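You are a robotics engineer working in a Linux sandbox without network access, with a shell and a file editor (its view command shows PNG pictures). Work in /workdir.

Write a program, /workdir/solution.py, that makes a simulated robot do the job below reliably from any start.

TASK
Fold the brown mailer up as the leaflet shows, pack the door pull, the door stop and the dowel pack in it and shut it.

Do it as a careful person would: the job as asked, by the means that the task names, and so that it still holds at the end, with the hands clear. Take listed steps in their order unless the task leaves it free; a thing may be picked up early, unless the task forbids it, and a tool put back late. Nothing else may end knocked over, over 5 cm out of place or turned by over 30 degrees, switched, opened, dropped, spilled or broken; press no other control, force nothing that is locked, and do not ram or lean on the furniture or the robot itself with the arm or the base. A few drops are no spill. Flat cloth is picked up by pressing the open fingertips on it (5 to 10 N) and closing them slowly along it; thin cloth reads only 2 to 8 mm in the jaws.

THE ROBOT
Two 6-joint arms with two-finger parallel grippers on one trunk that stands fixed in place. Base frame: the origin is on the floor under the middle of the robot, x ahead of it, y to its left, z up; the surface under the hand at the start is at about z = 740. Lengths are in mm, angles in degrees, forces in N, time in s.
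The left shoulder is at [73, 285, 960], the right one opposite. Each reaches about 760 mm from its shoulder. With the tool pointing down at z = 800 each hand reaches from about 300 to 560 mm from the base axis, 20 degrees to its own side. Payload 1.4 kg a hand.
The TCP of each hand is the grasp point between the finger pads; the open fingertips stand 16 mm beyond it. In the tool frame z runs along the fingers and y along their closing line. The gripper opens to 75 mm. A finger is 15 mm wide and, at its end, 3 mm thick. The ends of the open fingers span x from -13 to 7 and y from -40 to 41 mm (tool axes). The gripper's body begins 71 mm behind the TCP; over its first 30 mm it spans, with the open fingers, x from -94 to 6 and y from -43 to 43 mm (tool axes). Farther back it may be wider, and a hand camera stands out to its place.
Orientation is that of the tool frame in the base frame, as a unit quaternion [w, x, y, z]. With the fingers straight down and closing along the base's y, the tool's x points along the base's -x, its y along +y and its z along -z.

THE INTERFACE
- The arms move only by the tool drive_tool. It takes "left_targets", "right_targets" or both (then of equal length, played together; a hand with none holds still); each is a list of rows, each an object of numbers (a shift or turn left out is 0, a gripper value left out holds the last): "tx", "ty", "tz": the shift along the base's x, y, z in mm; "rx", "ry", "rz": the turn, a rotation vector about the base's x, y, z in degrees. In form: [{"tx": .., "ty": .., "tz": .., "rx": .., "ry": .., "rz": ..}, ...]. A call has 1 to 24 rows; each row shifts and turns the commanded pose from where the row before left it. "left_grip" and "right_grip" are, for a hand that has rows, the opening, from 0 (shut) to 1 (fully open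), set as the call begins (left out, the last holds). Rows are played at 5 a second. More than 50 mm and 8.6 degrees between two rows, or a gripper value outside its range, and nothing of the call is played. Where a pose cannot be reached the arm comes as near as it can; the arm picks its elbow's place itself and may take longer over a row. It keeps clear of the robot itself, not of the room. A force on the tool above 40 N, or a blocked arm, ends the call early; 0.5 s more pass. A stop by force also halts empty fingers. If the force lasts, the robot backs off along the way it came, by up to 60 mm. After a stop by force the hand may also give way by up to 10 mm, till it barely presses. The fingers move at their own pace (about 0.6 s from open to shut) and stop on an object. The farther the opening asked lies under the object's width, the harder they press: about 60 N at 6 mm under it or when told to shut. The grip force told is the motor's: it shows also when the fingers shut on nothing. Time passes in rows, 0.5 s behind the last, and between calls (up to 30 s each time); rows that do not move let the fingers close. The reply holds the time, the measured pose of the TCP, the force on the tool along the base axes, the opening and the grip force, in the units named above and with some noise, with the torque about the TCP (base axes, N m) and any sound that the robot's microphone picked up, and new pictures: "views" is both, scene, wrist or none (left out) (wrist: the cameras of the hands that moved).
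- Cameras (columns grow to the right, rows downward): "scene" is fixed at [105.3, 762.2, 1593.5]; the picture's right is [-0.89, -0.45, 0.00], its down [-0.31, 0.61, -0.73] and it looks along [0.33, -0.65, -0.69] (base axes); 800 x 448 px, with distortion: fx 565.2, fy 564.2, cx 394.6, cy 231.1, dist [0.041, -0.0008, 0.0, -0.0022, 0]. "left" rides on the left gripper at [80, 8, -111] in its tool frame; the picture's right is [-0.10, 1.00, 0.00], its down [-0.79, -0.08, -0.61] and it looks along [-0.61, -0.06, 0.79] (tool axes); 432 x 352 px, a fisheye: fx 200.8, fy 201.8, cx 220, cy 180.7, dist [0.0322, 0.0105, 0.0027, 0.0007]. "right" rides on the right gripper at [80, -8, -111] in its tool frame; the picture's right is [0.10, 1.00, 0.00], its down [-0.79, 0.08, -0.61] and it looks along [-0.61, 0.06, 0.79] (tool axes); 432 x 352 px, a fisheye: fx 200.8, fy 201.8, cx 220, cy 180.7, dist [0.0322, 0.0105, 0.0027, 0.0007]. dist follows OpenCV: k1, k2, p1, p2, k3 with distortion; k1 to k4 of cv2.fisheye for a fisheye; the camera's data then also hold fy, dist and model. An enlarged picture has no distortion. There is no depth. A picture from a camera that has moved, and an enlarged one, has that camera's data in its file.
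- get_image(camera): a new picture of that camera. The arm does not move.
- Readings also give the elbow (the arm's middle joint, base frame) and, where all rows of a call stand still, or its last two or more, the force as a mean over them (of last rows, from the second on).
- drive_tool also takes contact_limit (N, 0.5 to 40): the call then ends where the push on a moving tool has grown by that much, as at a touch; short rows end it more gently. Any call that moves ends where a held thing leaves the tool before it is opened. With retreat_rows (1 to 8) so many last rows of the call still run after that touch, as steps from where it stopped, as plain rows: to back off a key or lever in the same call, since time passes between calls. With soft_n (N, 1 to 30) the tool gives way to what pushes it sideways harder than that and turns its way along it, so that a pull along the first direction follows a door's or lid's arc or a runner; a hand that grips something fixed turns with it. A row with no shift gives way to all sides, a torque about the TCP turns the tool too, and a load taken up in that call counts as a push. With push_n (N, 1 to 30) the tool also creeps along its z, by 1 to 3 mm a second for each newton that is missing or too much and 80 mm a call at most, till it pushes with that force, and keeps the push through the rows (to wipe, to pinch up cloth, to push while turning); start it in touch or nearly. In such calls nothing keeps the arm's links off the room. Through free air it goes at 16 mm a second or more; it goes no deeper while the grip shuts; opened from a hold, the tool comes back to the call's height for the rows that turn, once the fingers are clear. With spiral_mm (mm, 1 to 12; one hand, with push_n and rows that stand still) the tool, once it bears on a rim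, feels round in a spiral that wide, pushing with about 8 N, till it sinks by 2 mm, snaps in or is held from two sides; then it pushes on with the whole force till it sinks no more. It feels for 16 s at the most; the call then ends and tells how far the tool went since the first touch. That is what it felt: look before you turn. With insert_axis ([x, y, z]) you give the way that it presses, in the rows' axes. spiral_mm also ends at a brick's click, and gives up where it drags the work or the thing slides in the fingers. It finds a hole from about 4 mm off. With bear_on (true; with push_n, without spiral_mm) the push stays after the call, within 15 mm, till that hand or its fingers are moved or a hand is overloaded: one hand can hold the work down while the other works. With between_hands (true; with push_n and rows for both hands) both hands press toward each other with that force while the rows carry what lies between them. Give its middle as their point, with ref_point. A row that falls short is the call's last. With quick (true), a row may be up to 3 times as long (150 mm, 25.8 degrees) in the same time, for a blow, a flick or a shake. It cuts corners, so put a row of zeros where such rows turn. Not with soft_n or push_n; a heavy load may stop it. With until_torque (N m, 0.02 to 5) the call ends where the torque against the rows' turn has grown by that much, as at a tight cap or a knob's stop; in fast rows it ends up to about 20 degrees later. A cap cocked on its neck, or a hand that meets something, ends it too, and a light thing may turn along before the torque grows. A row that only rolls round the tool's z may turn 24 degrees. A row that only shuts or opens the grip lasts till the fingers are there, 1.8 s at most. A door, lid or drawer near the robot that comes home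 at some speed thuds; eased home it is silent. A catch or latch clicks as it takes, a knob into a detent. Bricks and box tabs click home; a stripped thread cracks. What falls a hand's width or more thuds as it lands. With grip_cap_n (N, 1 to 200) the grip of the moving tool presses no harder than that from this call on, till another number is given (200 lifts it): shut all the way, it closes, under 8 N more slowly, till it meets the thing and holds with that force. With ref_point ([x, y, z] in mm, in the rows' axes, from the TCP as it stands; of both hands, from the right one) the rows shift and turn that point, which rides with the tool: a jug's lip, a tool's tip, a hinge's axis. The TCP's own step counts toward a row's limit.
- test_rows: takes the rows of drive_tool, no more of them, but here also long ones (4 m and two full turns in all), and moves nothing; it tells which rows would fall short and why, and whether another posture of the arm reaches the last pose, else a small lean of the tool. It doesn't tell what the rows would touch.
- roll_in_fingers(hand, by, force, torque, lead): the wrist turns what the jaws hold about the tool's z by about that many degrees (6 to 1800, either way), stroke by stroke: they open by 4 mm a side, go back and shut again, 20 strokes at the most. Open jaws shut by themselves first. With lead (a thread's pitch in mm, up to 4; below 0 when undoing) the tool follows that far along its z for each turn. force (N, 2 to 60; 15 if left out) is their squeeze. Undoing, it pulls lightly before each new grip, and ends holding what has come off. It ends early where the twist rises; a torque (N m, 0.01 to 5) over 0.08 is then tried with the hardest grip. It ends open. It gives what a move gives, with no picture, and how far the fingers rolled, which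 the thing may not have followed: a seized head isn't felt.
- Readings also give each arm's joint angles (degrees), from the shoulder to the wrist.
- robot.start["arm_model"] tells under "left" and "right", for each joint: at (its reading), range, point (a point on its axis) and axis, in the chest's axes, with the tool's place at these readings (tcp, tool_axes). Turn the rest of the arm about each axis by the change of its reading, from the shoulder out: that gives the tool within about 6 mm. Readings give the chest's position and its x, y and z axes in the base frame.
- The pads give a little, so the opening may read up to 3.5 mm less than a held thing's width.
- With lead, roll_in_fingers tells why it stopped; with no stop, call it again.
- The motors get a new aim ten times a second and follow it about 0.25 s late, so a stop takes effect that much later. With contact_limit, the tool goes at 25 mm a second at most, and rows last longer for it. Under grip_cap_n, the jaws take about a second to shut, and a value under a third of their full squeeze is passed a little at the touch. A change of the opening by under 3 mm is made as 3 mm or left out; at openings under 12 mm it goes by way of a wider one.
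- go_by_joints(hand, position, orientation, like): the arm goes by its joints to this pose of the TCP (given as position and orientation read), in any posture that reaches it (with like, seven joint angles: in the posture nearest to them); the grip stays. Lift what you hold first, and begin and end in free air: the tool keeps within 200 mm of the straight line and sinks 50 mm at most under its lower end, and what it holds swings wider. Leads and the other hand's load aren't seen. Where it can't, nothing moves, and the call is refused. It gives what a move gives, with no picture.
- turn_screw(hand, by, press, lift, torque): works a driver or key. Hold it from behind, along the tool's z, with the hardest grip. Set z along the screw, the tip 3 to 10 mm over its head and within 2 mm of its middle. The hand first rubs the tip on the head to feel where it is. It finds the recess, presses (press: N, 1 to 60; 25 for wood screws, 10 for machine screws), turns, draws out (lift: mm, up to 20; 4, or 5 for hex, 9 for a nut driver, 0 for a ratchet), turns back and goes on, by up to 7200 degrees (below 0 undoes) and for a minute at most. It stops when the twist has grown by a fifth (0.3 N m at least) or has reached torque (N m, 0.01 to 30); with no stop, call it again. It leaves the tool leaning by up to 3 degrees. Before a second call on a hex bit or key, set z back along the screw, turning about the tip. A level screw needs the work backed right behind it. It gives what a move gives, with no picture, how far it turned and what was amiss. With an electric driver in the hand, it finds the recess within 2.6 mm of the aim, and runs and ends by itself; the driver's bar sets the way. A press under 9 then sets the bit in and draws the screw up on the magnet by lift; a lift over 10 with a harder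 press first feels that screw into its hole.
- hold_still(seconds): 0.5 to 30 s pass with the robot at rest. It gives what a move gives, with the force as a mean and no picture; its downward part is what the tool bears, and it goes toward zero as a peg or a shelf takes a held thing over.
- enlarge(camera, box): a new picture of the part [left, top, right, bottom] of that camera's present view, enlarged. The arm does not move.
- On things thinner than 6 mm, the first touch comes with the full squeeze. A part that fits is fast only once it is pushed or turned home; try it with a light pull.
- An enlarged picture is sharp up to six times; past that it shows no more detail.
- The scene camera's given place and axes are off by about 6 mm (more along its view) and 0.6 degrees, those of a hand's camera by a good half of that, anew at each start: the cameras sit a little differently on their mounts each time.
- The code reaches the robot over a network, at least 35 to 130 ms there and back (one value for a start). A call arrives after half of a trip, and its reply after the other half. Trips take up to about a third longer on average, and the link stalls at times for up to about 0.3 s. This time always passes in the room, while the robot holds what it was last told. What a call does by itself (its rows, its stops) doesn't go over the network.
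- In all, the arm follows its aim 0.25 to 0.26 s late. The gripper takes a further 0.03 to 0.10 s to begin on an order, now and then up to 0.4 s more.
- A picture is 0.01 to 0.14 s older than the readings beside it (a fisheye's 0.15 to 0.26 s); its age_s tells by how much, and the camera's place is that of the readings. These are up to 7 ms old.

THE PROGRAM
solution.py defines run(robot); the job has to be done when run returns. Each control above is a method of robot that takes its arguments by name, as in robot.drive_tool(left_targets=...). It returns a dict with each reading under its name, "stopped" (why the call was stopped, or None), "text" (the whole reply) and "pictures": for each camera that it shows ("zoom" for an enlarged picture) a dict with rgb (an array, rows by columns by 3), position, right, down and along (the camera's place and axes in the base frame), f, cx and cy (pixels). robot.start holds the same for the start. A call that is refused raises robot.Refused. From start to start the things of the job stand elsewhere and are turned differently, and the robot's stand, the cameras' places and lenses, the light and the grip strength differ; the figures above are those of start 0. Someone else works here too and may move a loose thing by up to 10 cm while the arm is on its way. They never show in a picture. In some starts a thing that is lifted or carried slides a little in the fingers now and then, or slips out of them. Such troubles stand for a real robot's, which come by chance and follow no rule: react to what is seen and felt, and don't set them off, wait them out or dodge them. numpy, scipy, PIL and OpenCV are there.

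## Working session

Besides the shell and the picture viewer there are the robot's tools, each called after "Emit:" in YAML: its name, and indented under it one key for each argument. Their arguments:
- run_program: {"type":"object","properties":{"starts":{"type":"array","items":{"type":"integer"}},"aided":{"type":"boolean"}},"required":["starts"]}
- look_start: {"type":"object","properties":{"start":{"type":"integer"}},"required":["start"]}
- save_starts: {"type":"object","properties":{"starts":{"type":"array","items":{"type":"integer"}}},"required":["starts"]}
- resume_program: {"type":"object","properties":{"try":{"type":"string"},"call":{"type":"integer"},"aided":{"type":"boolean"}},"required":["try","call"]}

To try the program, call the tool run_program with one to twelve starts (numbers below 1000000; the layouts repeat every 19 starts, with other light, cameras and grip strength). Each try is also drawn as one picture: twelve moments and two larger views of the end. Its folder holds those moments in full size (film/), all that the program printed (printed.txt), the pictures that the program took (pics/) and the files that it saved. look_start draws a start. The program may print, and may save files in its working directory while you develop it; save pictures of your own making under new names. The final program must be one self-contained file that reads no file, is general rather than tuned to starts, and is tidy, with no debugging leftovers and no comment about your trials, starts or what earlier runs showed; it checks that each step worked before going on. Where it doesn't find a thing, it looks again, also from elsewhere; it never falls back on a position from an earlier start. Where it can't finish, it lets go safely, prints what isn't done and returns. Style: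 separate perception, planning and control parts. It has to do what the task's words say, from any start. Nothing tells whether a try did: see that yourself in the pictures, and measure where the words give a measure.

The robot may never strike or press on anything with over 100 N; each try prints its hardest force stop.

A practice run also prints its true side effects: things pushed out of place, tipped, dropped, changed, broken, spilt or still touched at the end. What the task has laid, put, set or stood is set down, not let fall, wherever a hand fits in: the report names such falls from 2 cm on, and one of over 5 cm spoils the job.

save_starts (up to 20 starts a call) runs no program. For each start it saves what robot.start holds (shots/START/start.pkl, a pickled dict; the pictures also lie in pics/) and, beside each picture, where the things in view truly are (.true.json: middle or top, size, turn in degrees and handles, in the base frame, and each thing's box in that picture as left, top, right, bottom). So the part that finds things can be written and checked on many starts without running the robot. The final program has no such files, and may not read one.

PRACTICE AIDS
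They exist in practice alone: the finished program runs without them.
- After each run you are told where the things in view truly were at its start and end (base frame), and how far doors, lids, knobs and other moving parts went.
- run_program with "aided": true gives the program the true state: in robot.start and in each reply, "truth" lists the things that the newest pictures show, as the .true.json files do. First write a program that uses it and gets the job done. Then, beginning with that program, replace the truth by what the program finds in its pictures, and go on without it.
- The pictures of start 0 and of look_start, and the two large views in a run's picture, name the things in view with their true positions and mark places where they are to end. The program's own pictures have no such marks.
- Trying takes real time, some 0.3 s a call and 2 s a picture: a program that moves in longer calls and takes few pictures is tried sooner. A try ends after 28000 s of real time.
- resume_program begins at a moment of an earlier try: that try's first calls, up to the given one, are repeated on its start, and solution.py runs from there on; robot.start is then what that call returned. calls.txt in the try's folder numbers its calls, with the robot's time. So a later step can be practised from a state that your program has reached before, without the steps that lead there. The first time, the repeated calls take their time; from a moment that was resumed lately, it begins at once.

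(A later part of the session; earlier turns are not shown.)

```bash
cd /workdir; wc -l f/*.py; ls runs | tail -8; cat f/job.py
```

```text
   230 f/bench.py
   361 f/control.py
   136 f/geometry.py
   710 f/job.py
   208 f/models.py
   631 f/perception.py
   535 f/planning.py
  2811 total
097_start21
098_start30
099_start20
099_start22
099_start23
099_start24
099_start27
099_start33
from bench import *

TRIES = 4


class Job(Bench):
    """The steps of the job; each looks at how things stand, does what is missing and checks the outcome."""

    def __init__(self, robot):
        super().__init__(robot)
        self.layout = self.holder = self.stop_side = None

    def steps(self):
        """What is to be done, how, and the panels that are worked on."""
        left, right = self.arms
        steps = [('find the mailer', self.calibrate, []), ('look over the table', self.look_round, [])]
        steps += [(f'move the {name} out of the way', partial(self.clear_away, name), []) for name in WARES]
        steps += [('slide the mailer into reach', self.slide_blank, []),
                  ('lift the front wall', partial(self.lift_wall, 'front'), ['front']),
                  ('lift the back wall', partial(self.lift_wall, 'back'), ['back', 'base+back']),
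                  ('fold the back wall up', self.fold_back_wall, ['back', 'base+back']),
                  ('fold the front wall up', self.fold_front_wall, ['front'])]
        steps += [(f'fold the {arm.name} {wall} ear in', partial(self.fold_ear, arm, wall), [f'{arm.name} {wall} ear'])
                  for arm in (right, left) for wall in ('back', 'front')]
        for arm in (left, right):
            panels = [f'{arm.name} {panel}' for panel in ('outer', 'top', 'inner')]
            steps += [(f'roll the {arm.name} side wall over and click it home', partial(self.fold_side, arm), panels)]
        steps += [(f'pack the {name}', partial(self.pack, name), []) for name in WARES]
        return steps + [('shut the lid', self.close_box, ['lid', 'tuck', 'left wing', 'right wing'])]

    def attempt(self, step, panels):
        """Try a step a few times; gives what went wrong in the end, or None."""
        for _ in range(TRIES):
            try:
                return step()
            except Setback as setback:
                trouble = str(setback)
                self.recover(panels)
        return trouble

    def recover(self, panels):
        """Free both hands and forget what was believed about the mailer's looser parts."""
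        for arm in self.arms:
            arm.cancel()
        arms = sorted(self.arms, key=lambda arm: arm is self.holder)
        self.holder = None
        for move, arm in product((self.back_away, self.rest), arms):
            try:
                move(arm)
            except Setback:
                arm.cancel()
        if self.box:
            self.expect(shift=25)
            self.doubt({**dict.fromkeys(self.loose(), 25), **dict.fromkeys(panels, 90)})

    def look_round(self):
        views = self.survey(self.arms)
        self.table = TableMap(views, self.box)
        for name in WARES:
            self.wares.update((name, ware) for ware in self.candidates(views, name)[:1])
        for name in WARES.keys() - self.wares.keys():
            self.locate(name)
        self.layout = Layout(self.table, *self.arms)

    def ground(self):
        """The ground that the work still needs."""
        if self.locked:
            return self.box.cloud()
        path = slide_path(self.box, self.layout.spots['walls'], self.arms, self.table)
        nooks = [box.point(NOOKS + 35 * NOOK_MOUTHS) for box in path[::2] if len(path) > 3]
        return np.vstack([self.layout.ground, *nooks, *(box.cloud()[::3] for box in path[::2])])

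    def in_the_way(self, ware):
        return cKDTree(self.ground()[:, :2]).query(ware.cloud()[:, :2])[0].min() < 18

    def clear_away(self, name):
        if name not in self.wares or self.in_the_way(self.wares[name]):
            ware = self.within_reach(name)
            if self.in_the_way(ware):
                self.park(ware)

    def within_reach(self, name):
        """Find a ware, and draw it nearer with a fingertip if it lies too far off to be gripped well."""
        ware = self.locate(name)
        arm, others = self.nearer(ware), self.obstacles(but=name)
        far = np.linalg.norm(ware.origin - arm.base) > 520 and not ware.packed
        shift = far and Transfer(arm, ware, [(0, ware)], cKDTree(others)).taking > 8 and drawn_in(ware, arm, others)
        if not isinstance(shift, np.ndarray):
            return ware
        place = ware.point(ware.grip + (ware.height + 4) * UP)
        arm.open(15)
        self.travel(arm, place + 40 * UP, leaning(heading(place - arm.base), 40))
        self.press_on(arm, place, 4)
        arm.line(place + shift, force=2.2 * unit(shift) - 4 * UP, speed=60)
        self.go(still=1)
        arm.relax(2)
        arm.shift(60 * UP)
        self.go()
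        self.wares[name] = ware.at(*(ware.origin + shift)[:2], ware.yaw)
        return self.locate(name)

    def park(self, ware):
        arm, others = self.nearer(ware), self.obstacles(but=ware.name)
        goals = parked(ware, arm, self.ground(), others, self.table)
        self.transfer(arm, ware, Transfer(arm, ware, goals, cKDTree(others)))

    def pack(self, name):
        self.let_go_of_wall()
        self.inspect(self.right)
        self.bring_back('right side', 50)
        for _ in range(2):
            ware = self.within_reach(name)
            arm, goals = self.nearer(ware), [(0, goal) for goal in packed(ware, self.box, self.stop_side)]
            way = Transfer(arm, ware, goals, cKDTree(self.obstacles(but=name)), (0, 6, -6, 12, -12, 17, -17, 22, -22))
            if way.cost < 45 or ware.packed:
                break
            self.park(ware)
        if way.cost < 45 or not ware.packed:
            self.transfer(arm, ware, way)
            ware = self.wares[name] = self.look_inside(name) or self.look_about(name) or way.goal
            require(ware.packed and clear_of_flaps(ware, self.box), f'the {name} does not lie well in the box')
        del self.wares[name]
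        if name == 'door stop':
            self.stop_side = np.sign(self.box.local(ware.point(ware.grip))[0])

    def transfer(self, arm, ware, way):
        """Take a ware and set it down; if it cannot be brought to its goal, put it back."""
        require(way.cost < 150, f'the {ware.name} cannot be reached')
        ware = self.take(arm, ware, way)
        try:
            self.set_down(arm, way.goal, way, way.put_lean)
        except Setback:
            self.wares[ware.name] = ware
            arm.cancel()
            if self.holds(arm, ware):
                self.put_back(arm, ware, way)
            raise
        finally:
            arm.cargo = arm.cargo[:0]

    def put_back(self, arm, ware, way):
        """Return a ware to where it lay, or else lower it till it rests on whatever is below."""
        try:
            self.back_away(arm)
            self.set_down(arm, ware, way, way.lean)
        except Setback:
            arm.cancel()
            if self.holds(arm, ware):
                arm.shift((TABLE + 10 - arm.planned()[0][2]) * UP, speed=30)
                self.go(still=2)

    def take(self, arm, ware, way):
        """Look at a ware once more from right above, grip it and lift it; gives where it lay."""
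        gap = opening(ware, way.lean)
        place, rot = ware_grip(ware, way.end, way.tilt, way.lean, gap)
        arm.open(gap)
        self.travel(arm, place + 50 * UP, rot)
        self.go(still=3)
        view = self.shoot(arm)
        seen = [find_packed(view, ware.name, self.box)] if ware.packed else self.candidates([view], ware.name, ware)
        seen = next(filter(None, seen), ware)
        self.wares[ware.name], spin = seen, wrap(seen.yaw - ware.yaw, 180)
        require(np.linalg.norm(seen.origin - ware.origin) < 22 and abs(spin) < 15, f'the {ware.name} has been moved')
        ware = ware.at(seen.x, seen.y, ware.yaw + spin, ware.origin[2])
        place, rot = ware_grip(ware, way.end, way.tilt, way.lean, gap)
        arm.line(place + 25 * UP, rot, speed=60)
        self.settle(arm)
        arm.line(place, speed=30)
        self.go(still=1)
        arm.open(0)
        self.go(still=8, grip_cap_n=ware.squeeze)
        require(self.holds(arm, ware), f'the fingers missed the {ware.name}')
        held = ware.at(ware.x, ware.y, ware.yaw, TABLE + 35)
        arm.line(place + 15 * UP, speed=40)
        arm.line(*ware_grip(held, way.end, way.tilt), speed=70)
        self.go(still=2)
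        require(self.holds(arm, ware), f'the {ware.name} slipped out of the fingers')
        del self.wares[ware.name]
        points = (held.cloud()[::3] - 8 * UP - arm.chain.pose(arm.wanted)[0]) @ arm.planned()[1]
        arm.cargo = np.c_[points, np.full(len(points), 8)]
        return ware

    @staticmethod
    def holds(arm, ware):
        return abs(arm.gap - ware.width) < 0.25 * ware.width + 4

    def set_down(self, arm, ware, way, lean):
        place, rot = ware_release(ware, way.end, way.tilt, lean)
        back = unit(UP - 0.25 * rot[:, 2] * [1, 1, 0])
        above = place + back * (100 if ware.packed else 35)
        self.travel(arm, above, rot)
        self.settle(arm)
        arm.line(place + 22 * back, speed=70)
        arm.line(place - UP, speed=25)
        arm.line(force=-2 * UP, rows=2)
        self.go(still=1)
        require(self.holds(arm, ware), f'the {ware.name} slipped out of the fingers')
        require(arm.pose()[0][2] < place[2] + 22, f'the {ware.name} does not go down')
        self.wares[ware.name] = ware
        arm.relax(2)
        arm.open(min(JAW, arm.gap + 8))
        self.go(still=4)
        arm.cargo = arm.cargo[:0]
        arm.line(place + 25 * back, speed=50)
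        arm.line(above + 15 * UP, speed=90)
        self.go()

    def slide_blank(self, tolerance=24):
        """Slide the blank to its spot, stroke by stroke, between two fingertips that stand on the table."""
        goal = self.layout.spots['walls']
        for _ in range(8):
            self.rest(self.left)
            box = self.inspect(self.right)
            if box.apart(goal) < tolerance or box.folds['back'] > 45:
                return
            stroke = plan_stroke(slide_path(box, goal, self.arms, self.table), self.arms, self.table)
            if not stroke:
                break
            self.stroke(*stroke)
        require(self.inspect(self.right).apart(goal) < 110, 'the mailer cannot be slid to where it is to be folded')

    def stroke(self, nooks, path):
        def spots(box, off):
            return zip(self.arms, box.point(NOOKS[nooks] + off * NOOK_MOUTHS[nooks]), box.point(NOOKS[nooks[::-1]]))

        for arm, place, _ in list(spots(self.box, 18))[::-1]:
            arm.open(0)
            self.travel(arm, place + 70 * UP, pressing(arm, place))
            self.go(grip_cap_n=FIRM)
        box = self.glance(self.right)
        for arm, place, _ in spots(box, 18):
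            self.press_on(arm, place, 3)
        self.go()
        for arm, place, facing in spots(box, 0):
            arm.line(place, force=3.5 * unit(facing - place) - 3 * UP, speed=25)
        self.go()
        pulls, rests = dict.fromkeys(self.arms, 2), {arm: arm.planned()[0] - arm.pose()[0] for arm in self.arms}
        for i, (before, after) in enumerate(zip(path, path[1:])):
            ways = {}
            for (arm, place, facing), (_, last, _) in zip(spots(after, 0), spots(before, 0)):
                ways[arm] = unit(place - last)
                pull = pulls[arm] + 2 * max(0, ways[arm] @ arm.planned()[1][:, 2])
                arm.row(place, pressing(arm, place), pull * ways[arm] + 2 * unit(facing - place) - 3 * UP)
            self.box = after
            self.expect(shift=30)
            if i % 3 == 2:
                self.go()
                for arm, way in ways.items():
                    lag = (arm.planned()[0] - arm.pose()[0] - rests[arm]) @ way
                    pulls[arm] = np.clip(pulls[arm] + np.clip(0.1 * lag, -3, 2.5), 0, 12)
        self.go(still=2)
        for arm, place, _ in spots(self.box, 5):
            arm.line(place, force=NO_FORCE, rows=3)
            arm.shift(90 * UP)
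        self.go()

    def lift_wall(self, wall):
        """Crease a flat wall so that it stands a little open, and a finger gets under it."""
        arm, least = self.right, {'front': 17, 'back': 11}[wall]
        self.slide_blank(50)
        box = self.inspect(arm, wall)
        if box.folds[wall] >= least:
            return
        pinch = wall_pinch(box, wall, self.table)
        arm.use()
        arm.open(JAW)
        self.travel(arm, pinch.pose(box, -9)[0] + 70 * UP, pinch.tool(box, -9))
        box = self.glance(arm)
        edge, out = box.point((*pinch.edge, 0)), box.rot @ pinch.outward
        arm.use(out, JAW)
        arm.line(edge + pinch.slack * out + 10 * UP, pinch.tool(box, -9), speed=70)
        self.settle(arm)
        arm.line(edge + pinch.slack * out - UP, speed=20)
        arm.line(force=-3 * UP, rows=2)
        self.go(still=1)
        arm.line(edge - 3 * out - UP, force=-3 * UP - 3 * out, speed=15)
        self.go(still=1)
        crease = edge + out * ((arm.pose()[0] - edge) @ out - JAW) + UP
        arm.use(-out, JAW)
        arm.line(crease, pinch.tool(box, -5), NO_FORCE, rows=3)
        arm.press(-21 * UP)
        self.go(still=1)
        arm.open(pinch.shut)
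        self.go(still=5, grip_cap_n=14)
        arm.use(-out)
        arm.line(crease, pinch.tool(box, Pinch.TILT), spin=20)
        self.go(still=15)
        arm.open(JAW)
        self.go(still=2)
        arm.relax()
        arm.line(crease + 30 * UP)
        arm.line(crease + 110 * UP, pinch.tool(box, 10), spin=45)
        self.go()
        if wall == 'front':
            self.expect({'front': 25}, 27, 25)
        else:
            self.expect({'base': 0, 'back': 0}, 0, 25)
            self.doubt({'back': 35, 'base+back': 35, 'right back ear': 15})
        require(self.inspect(arm, wall).folds[wall] >= least, f'the {wall} wall did not stay lifted')

    def sweep(self, arm, push, box, start, end, like=None):
        """Queue a push that turns a panel, or the way back from it; a hand that holds the front wall answers it."""
        for angle in np.linspace(start, end, 1 + int(abs(end - start) / (5 if end > start else 8)))[1:]:
            place, rot, force = push.at(box, angle, like and max(like, angle))
            arm.line(place, rot, force * (1 if end > start else 0.3))
            while self.holder and len(self.holder.queue) < len(arm.queue):
                self.holder.brace(-arm.force, place)

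    def hold_base(self, arm, wall, force):
        """Land a fingertip on the base and hold it down; a base that is tipped up is pressed flat."""
        arm.use()
        arm.open(0)
        self.travel(arm, *base_hold(self.box, wall, 85))
        box = self.glance(arm)
        arm.line(*base_hold(box, wall, 12), speed=70)
        arm.line(*base_hold(box, wall), speed=20)
        for tip in np.linspace(box.folds['base'], 0, 1 + int(box.folds['base'] / 3))[1:]:
< truncated lines 335-363 >
...SH, box, start, 127)
        for angle, force in ((135, 3), (143, 7), (149, 12), (154, 16)):
            place, rot, into = BACK_PUSH.at(box, angle)
            right.line(place, rot, force * unit(unit(into) - 2 * UP), rows=3)
        self.go(still=5)
        for _ in range(6):
            right.stiffen()
            right.brace()
            self.go(still=3)
        right.line(*BACK_PUSH.at(box, 140), rows=4)
        self.sweep(right, BACK_PUSH, box, 140, 70, like=110)
        right.shift(box.rot @ (120, 40, 60), force=NO_FORCE)
        self.go()
        self.expect({'back': 86}, 25, 20)
        self.doubt({'left back ear': 30, 'right back ear': 30})
        left.relax()
        left.shift(40 * UP, speed=80)
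        left.shift(20 * UP, 50)
        self.go()
        self.rest(left)
        require(self.inspect(right, 'back').folds['back'] >= 76, 'the back wall did not stay up')

    def fold_front_wall(self):
        left, right = self.arms
        box = self.inspect(right)
        if box.folds['front'] >= 70:
            return
        if box.folds['front'] < 15:
            self.lift_wall('front')
        box = self.box
        start = max(box.folds['front'] - 3, 24)
        place, rot, _ = FRONT_PUSH.at(box, start)
        left.use()
        left.open(0)
        self.travel(left, place + box.rot @ (-15, -35, 0), rot)
        self.go(grip_cap_n=FIRM)
        self.hold_base(right, 'front', 15)
        box = self.box
        left.line(FRONT_PUSH.at(box, start)[0], speed=50)
        self.sweep(left, FRONT_PUSH, box, start, 149)
        self.go(still=1)
        self.wait(7)
        self.sweep(left, FRONT_PUSH, box, 149, 70)
        left.shift(box.rot @ (-20, -30, 70), force=NO_FORCE)
        self.go()
        right.relax()
        right.line(box.point((45, 10, 40)))
        right.line(box.point((70, -25, 105)))
        self.go()
        self.expect({'front': 82}, 25)
        self.rest(right)
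        require(self.inspect(left, 'front').folds['front'] >= 70, 'the front wall did not stay up')

    def hold_wall(self, arm, spot):
        """Have an arm grip the front wall, take the mailer to a spot by it and hold it down there."""
        if self.holder is not arm:
            self.let_go_of_wall()
            self.rest(self.other(arm))
            box = self.inspect(arm)
            if sum(hand_shortfalls(box, [(arm, *wall_grip(box, arm), 40)], self.table)) > 12:
                self.bring_back(spot, 10)
            self.grip_wall(arm)
        self.carry_to(spot)
        arm.line(force=-9 * UP, rows=3)
        arm.brace()
        self.go()

    def bring_back(self, spot, tolerance):
        """If the mailer is off a spot, take it there by whatever grip on the front wall is within reach."""
        goal = self.layout.spots[spot].folded(self.box.folds)
        if self.box.apart(goal) > tolerance:
            self.grip_wall(*fetching_grip(self.box, goal, self.arms, self.table))
            self.carry_to(spot)
            self.let_go_of_wall()
            self.rest(*self.arms)
            self.inspect(self.right)

    def grip_wall(self, arm, way=None):
        self.rest(self.other(arm))
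        self.approach(arm, *wall_grip(self.inspect(arm), arm, way), 40)
        arm.line(*wall_grip(self.glance(arm), arm, way), speed=60)
        self.go(still=1)
        self.holder = arm
        self.nip([arm], FIRM)

    def carry_to(self, spot):
        goal = self.layout.spots[spot].folded({**self.box.folds, 'front': 90 if self.locked else 86})
        self.holder.relax(2)
        self.lead({self.holder: 'front'}, goal, 4 + int(self.box.apart(goal) / 8))
        self.settle(self.holder)

    def let_go_of_wall(self):
        if self.holder:
            arm, self.holder = self.holder, None
            self.release(arm, 40, 60)
            self.go()
            self.expect()

    def fold_ear(self, arm, wall):
        push = ear_push(arm, wall)
        self.hold_wall(self.other(arm), f'{arm.name} back ear' if wall == 'back' else f'{arm.name} side')
        box = self.inspect(arm, push.panel)
        if box.folds[push.panel] >= 68:
            return
        start = box.folds[push.panel] - 14
        self.approach(arm, *push.at(box, start)[:2], 0, 35)
        self.go(grip_cap_n=FIRM)
        arm.line(*push.at(box, start)[:2], speed=60)
        self.settle(arm, 4)
        self.sweep(arm, push, box, start, 142)
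        self.go(still=1)
        self.wait(6)
        self.sweep(arm, push, box, 142, 70, like=90)
        arm.shift(Half(box, arm.side).way(50, 0, 60), force=NO_FORCE)
        self.holder.brace()
        self.go()
        self.expect({push.panel: 84}, 25)
        if not self.locked:
            self.doubt({'back': 20})
        require(self.inspect(arm, push.panel).folds[push.panel] >= 68, 'the ear did not stay in')

    def right_back_wall(self, arm):
        """Set the back wall upright by pressing its ear down, or the side wall would jam on that ear."""
        box, ear = self.box, f'{arm.name} back ear'
        self.approach(arm, *back_ear_grip(box, arm), 28, 50)
        arm.line(*back_ear_grip(box, arm), speed=60)
        self.go(still=1)
        self.nip([arm], 10)
        for part in np.linspace(0, 1, 8)[1:]:
            state = box.toward(box.folded({'back': 88}), part)
            state = state.folded({ear: np.interp(part, [0, 0.5], [box.folds[ear], 88])})
            arm.line(*back_ear_grip(state, arm), min(1, 2 * part) * (box.rot @ -V - 5 * UP))
        self.go(still=2)
        self.release(arm, 28, 60)
        self.go()
        self.expect({'back': 87, ear: 87}, 12)

    def rolled(self, arm):
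        folds = self.inspect(arm, f'{arm.name} outer').folds
        return folds[f'{arm.name} outer'] > 70 and folds[f'{arm.name} inner'] > 60

    def fold_side(self, arm):
        if self.holder or not self.rolled(arm):
            self.roll_side(arm)
        require(self.rolled(arm), 'the side wall did not stay over')
        self.click_side(arm)

    def roll_side(self, arm):
        """Lift the side flap with a fingertip, roll it over the ears and squeeze the double wall."""
        holder, self.clicks = self.other(arm), 0
        self.hold_wall(holder, f'{arm.name} side')
        box = self.inspect(arm, f'{arm.name} back ear')
        if not self.locked:
            self.right_back_wall(arm)
        half, level = Half(box, arm.side), holder.planned()
        arm.use()
        arm.open(0)
        self.travel(arm, half.at(290, ROLL_V, 25), roll_tool(half, 30))
        self.go(grip_cap_n=FIRM)
        tip, edge = turn(box.rot @ V, 5 * arm.side), half.at(-108, 0, 0)
        holder.line(edge + tip @ (level[0] - edge), tip @ level[1], 2 * UP, rows=5)
        arm.line(half.at(280, ROLL_V, 8), speed=40)
        self.go(still=2)
        arm.line(half.at(238, ROLL_V, 7), speed=50)
        self.go()
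        holder.line(*level, NO_FORCE, rows=5)
        holder.line(force=-9 * UP, rows=2)
        holder.brace()
        opened = 0
        for u, z, dip, gap, outward, upward in ROLL_PATH:
            if gap != opened:
                self.go()
                arm.open(gap)
                self.go(still=3)
                arm.use(half.way(-1, 0, 1), gap)
                opened = gap
            arm.line(half.at(u, ROLL_V, z), roll_tool(half, dip), half.way(outward, 0, upward), speed=50, spin=25)
        self.go(still=2)
        arm.use(half.way(-1, 0, 0), 24)
        arm.open(0)
        arm.line(half.at(100, ROLL_V, 17), force=-2 * UP, rows=4)
        self.go(still=7, grip_cap_n=20)
        arm.line(force=-10 * UP, rows=3)
        self.go(still=3)
        arm.open(0)
        self.go(still=5, grip_cap_n=4)
        arm.relax()
        arm.open(44)
        self.go(still=3)
        arm.use()
        arm.line(half.at(105, ROLL_V - 15, 105), roll_tool(half, 85), speed=80)
        self.go()
        self.expect({f'{arm.name} {panel}': angle for panel, angle in
                     (('outer', 90), ('top', 78), ('inner', 100), ('front ear', 90), ('back ear', 90))}, 8)
        self.expect({'front': 89, 'back': 89}, 5)
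        self.let_go_of_wall()
        self.rest(holder)

    def click_side(self, arm):
        """Press on the top of the double wall till its two tabs have clicked into their slots."""
        for v in (-5, -35, 25):
            half = Half(self.inspect(arm, f'{arm.name} outer'), arm.side)
            arm.use()
            arm.open(0)
            self.travel(arm, *top_press(half, v, 95))
            self.settle(arm)
            arm.line(top_press(half, v, 76)[0], speed=20)
            arm.line(force=-17 * UP, rows=5)
            self.go(still=3)
            arm.relax()
            arm.line(top_press(half, v - 10, 130)[0])
            self.go()
            if self.clicks >= 2:
                break
        require(self.clicks, 'the tabs did not click')
        folds = {name: angle for name, angle in OPEN_BOX.items() if name.startswith((arm.name, 'front', 'back'))}
        self.expect(folds)
        self.locked |= folds.keys()

    def close_box(self):
        self.expect()
        self.doubt({'left wing': 25, 'right wing': 25})
        folds = self.inspect_lid().folds
        if folds['lid'] < 48:
            self.bring_back('right side', 30)
            self.fold_wings()
        if folds['tuck'] < 25:
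            self.carry_by_tuck()
        if not tuck_inside(self.box):
            self.fold_tuck()
        self.press_lid()

    def inspect_lid(self):
        """Look at the box from its side, since from the front an open lid has much the outline of a shut one."""
        return self.inspect(self.left, 'lid', facing=self.box.yaw)

    def leave_wing(self, arm):
        self.release(arm, 22, 0)
        arm.shift(5 * UP, 27, speed=80)
        arm.shift(Half(self.box, arm.side).way(70, 0, 30), 30,
                  rot=turn(self.box.rot @ U, -12) @ arm.planned()[1], speed=80)
        self.go()

    def fold_wings(self):
        """Fold both wings and lower the lid till they are inside; the left hand keeps hold of its wing."""
        left, right = self.arms
        box, wings = self.box, {arm: f'{arm.name} wing' for arm in self.arms}
        for arm in (right, left):
            self.approach(arm, *wing_grip(box, arm), 32)
            self.go()
        box = self.glance(left)
        for arm in self.arms:
            arm.line(*wing_grip(box, arm), speed=60)
        self.go(still=1)
        self.nip(self.arms, 20)
        self.lead(wings, box.folded(wings_at(96, box.folds['lid'])), 16, ease=False)
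        self.go(still=2)
        self.lead(wings, box.folded(wings_at(96, 39)), 10, ease=False)
        self.go(still=2)
        for arm in self.arms:
            arm.shift(4 * UP, rows=3)
        self.lead(wings, self.layout.spots['handover'].folded({**box.folds, **wings_at(90, 40)}), 16)
        for arm in self.arms:
            arm.shift(-4 * UP, rows=3)
        self.go(still=3)
        left.brace()
        self.go()
        self.leave_wing(right)
        self.doubt({'lid': 10, 'tuck': 20})

    def carry_by_tuck(self):
        """Take the lid by the end of its tuck, and turn the box so that the left hand can get at the tuck's side."""
        left, right = self.arms
        self.approach(right, *tuck_end_grip(self.box), 34, 45)
        box = self.glance(right)
        right.line(*tuck_end_grip(box), speed=60)
        self.go(still=1)
        self.nip([right], 20)
        if left.gripping:
            self.leave_wing(left)
        self.lead({right: 'tuck'}, box.folded({'lid': 62, 'tuck': 0}), 8)
        self.go(still=3)
        self.lead({right: 'tuck'}, self.layout.spots['tuck'].folded({**box.folds, 'lid': 79, 'tuck': 0}), 20)
        self.go(still=3)

    def fold_tuck(self):
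        """Fold the tuck by its side against a fingertip on the lid, and bring it in behind the front wall."""
        left, right = self.arms
        box = self.box
        if not right.gripping:
            self.rest(right)
        self.approach(left, *tuck_side_grip(box), 30, 45)
        if right.gripping:
            place = riding(tuck_side_grip(box), right.planned()[::-1], right.pose()[::-1])[0]
        else:
            box = self.glance(left)
            place = tuck_side_grip(box)[0]
        left.line(place - 45 * left.planned()[1][:, 2])
        self.settle(left)
        left.line(place, speed=50)
        self.go(still=2)
        self.nip([left], FIRM)
        if right.gripping:
            self.release(right, 22, 36)
            self.go()
        left.line(*tuck_side_grip(box), rows=2)
        place, rot, into = lid_touch(box, -15, 36, 2)
        self.approach(right, place, rot, 0, 40)
        right.line(place + 8 * UP, speed=60)
        right.line(place, speed=20)
        right.line(force=3 * into, rows=3)
        self.go(still=1)
        path = tuck_path(box)
        for first, last in zip(path, path[1:]):
            rows = 9 if np.abs(last - first).max() > 12 else 6
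            for i in range(1, rows + 1):
                lid, tuck, pull, hold = first + i / rows * (last - first)
                state = box.folded({'lid': lid, 'tuck': tuck})
                place, rot, into = lid_touch(state, -15, 36, 2)
                right.line(place, rot, hold * into)
                left.line(*tuck_side_grip(state), -pull * into, spin=60)
                if i % 3 == 0:
                    self.go(still=1)
                    left.stiffen()
        left.line(*tuck_side_grip(box.folded({'lid': 65, 'tuck': 101})), rows=3)
        left.relax()
        right.line(force=2 * into, rows=5)
        self.go(still=2)
        left.open(12)
        self.go(still=3)
        left.shift(back=40, speed=60)
        self.go(still=2)
        right.relax(2)
        right.shift(back=60)
        self.go()
        self.expect({'lid': 66, 'tuck': 102}, 25, 20)

    def press_lid(self):
        right, box = self.right, self.inspect_lid()
        require(tuck_inside(box), 'the tuck did not go in')
        start = min(box.folds['lid'] - 6, 70)
        self.travel(right, *lid_touch(box.folded({'lid': start}), 0, 100, 20)[:2])
        for lid in np.linspace(start, 91, 7):
            right.line(lid_touch(box.folded({'lid': lid}), 0, 100, 1.5)[0], force=-3 * UP, speed=40)
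        right.line(force=-9 * UP, rows=3)
        self.go(still=3)
        short = right.pose()[0][2] - right.planned()[0][2]
        right.relax()
        right.shift(70 * UP, speed=60)
        self.go()
        self.expect({'lid': 90, 'tuck': 90}, 30)
        require(short < 6, 'the lid does not go down')
        require(self.inspect_lid().folds['lid'] > 83, 'the lid did not stay shut')


def run(robot):
    job = Job(robot)
    steps = job.steps()
    for i, (what, step, panels) in enumerate(steps):
        trouble = job.attempt(step, panels)
        if trouble:
            print(f'Stopped, because {trouble}. Not done: ' + '; '.join(what for what, _, _ in steps[i:]) + '.')
            return
    job.recover([])
    print('The mailer is folded, packed and shut.')
```

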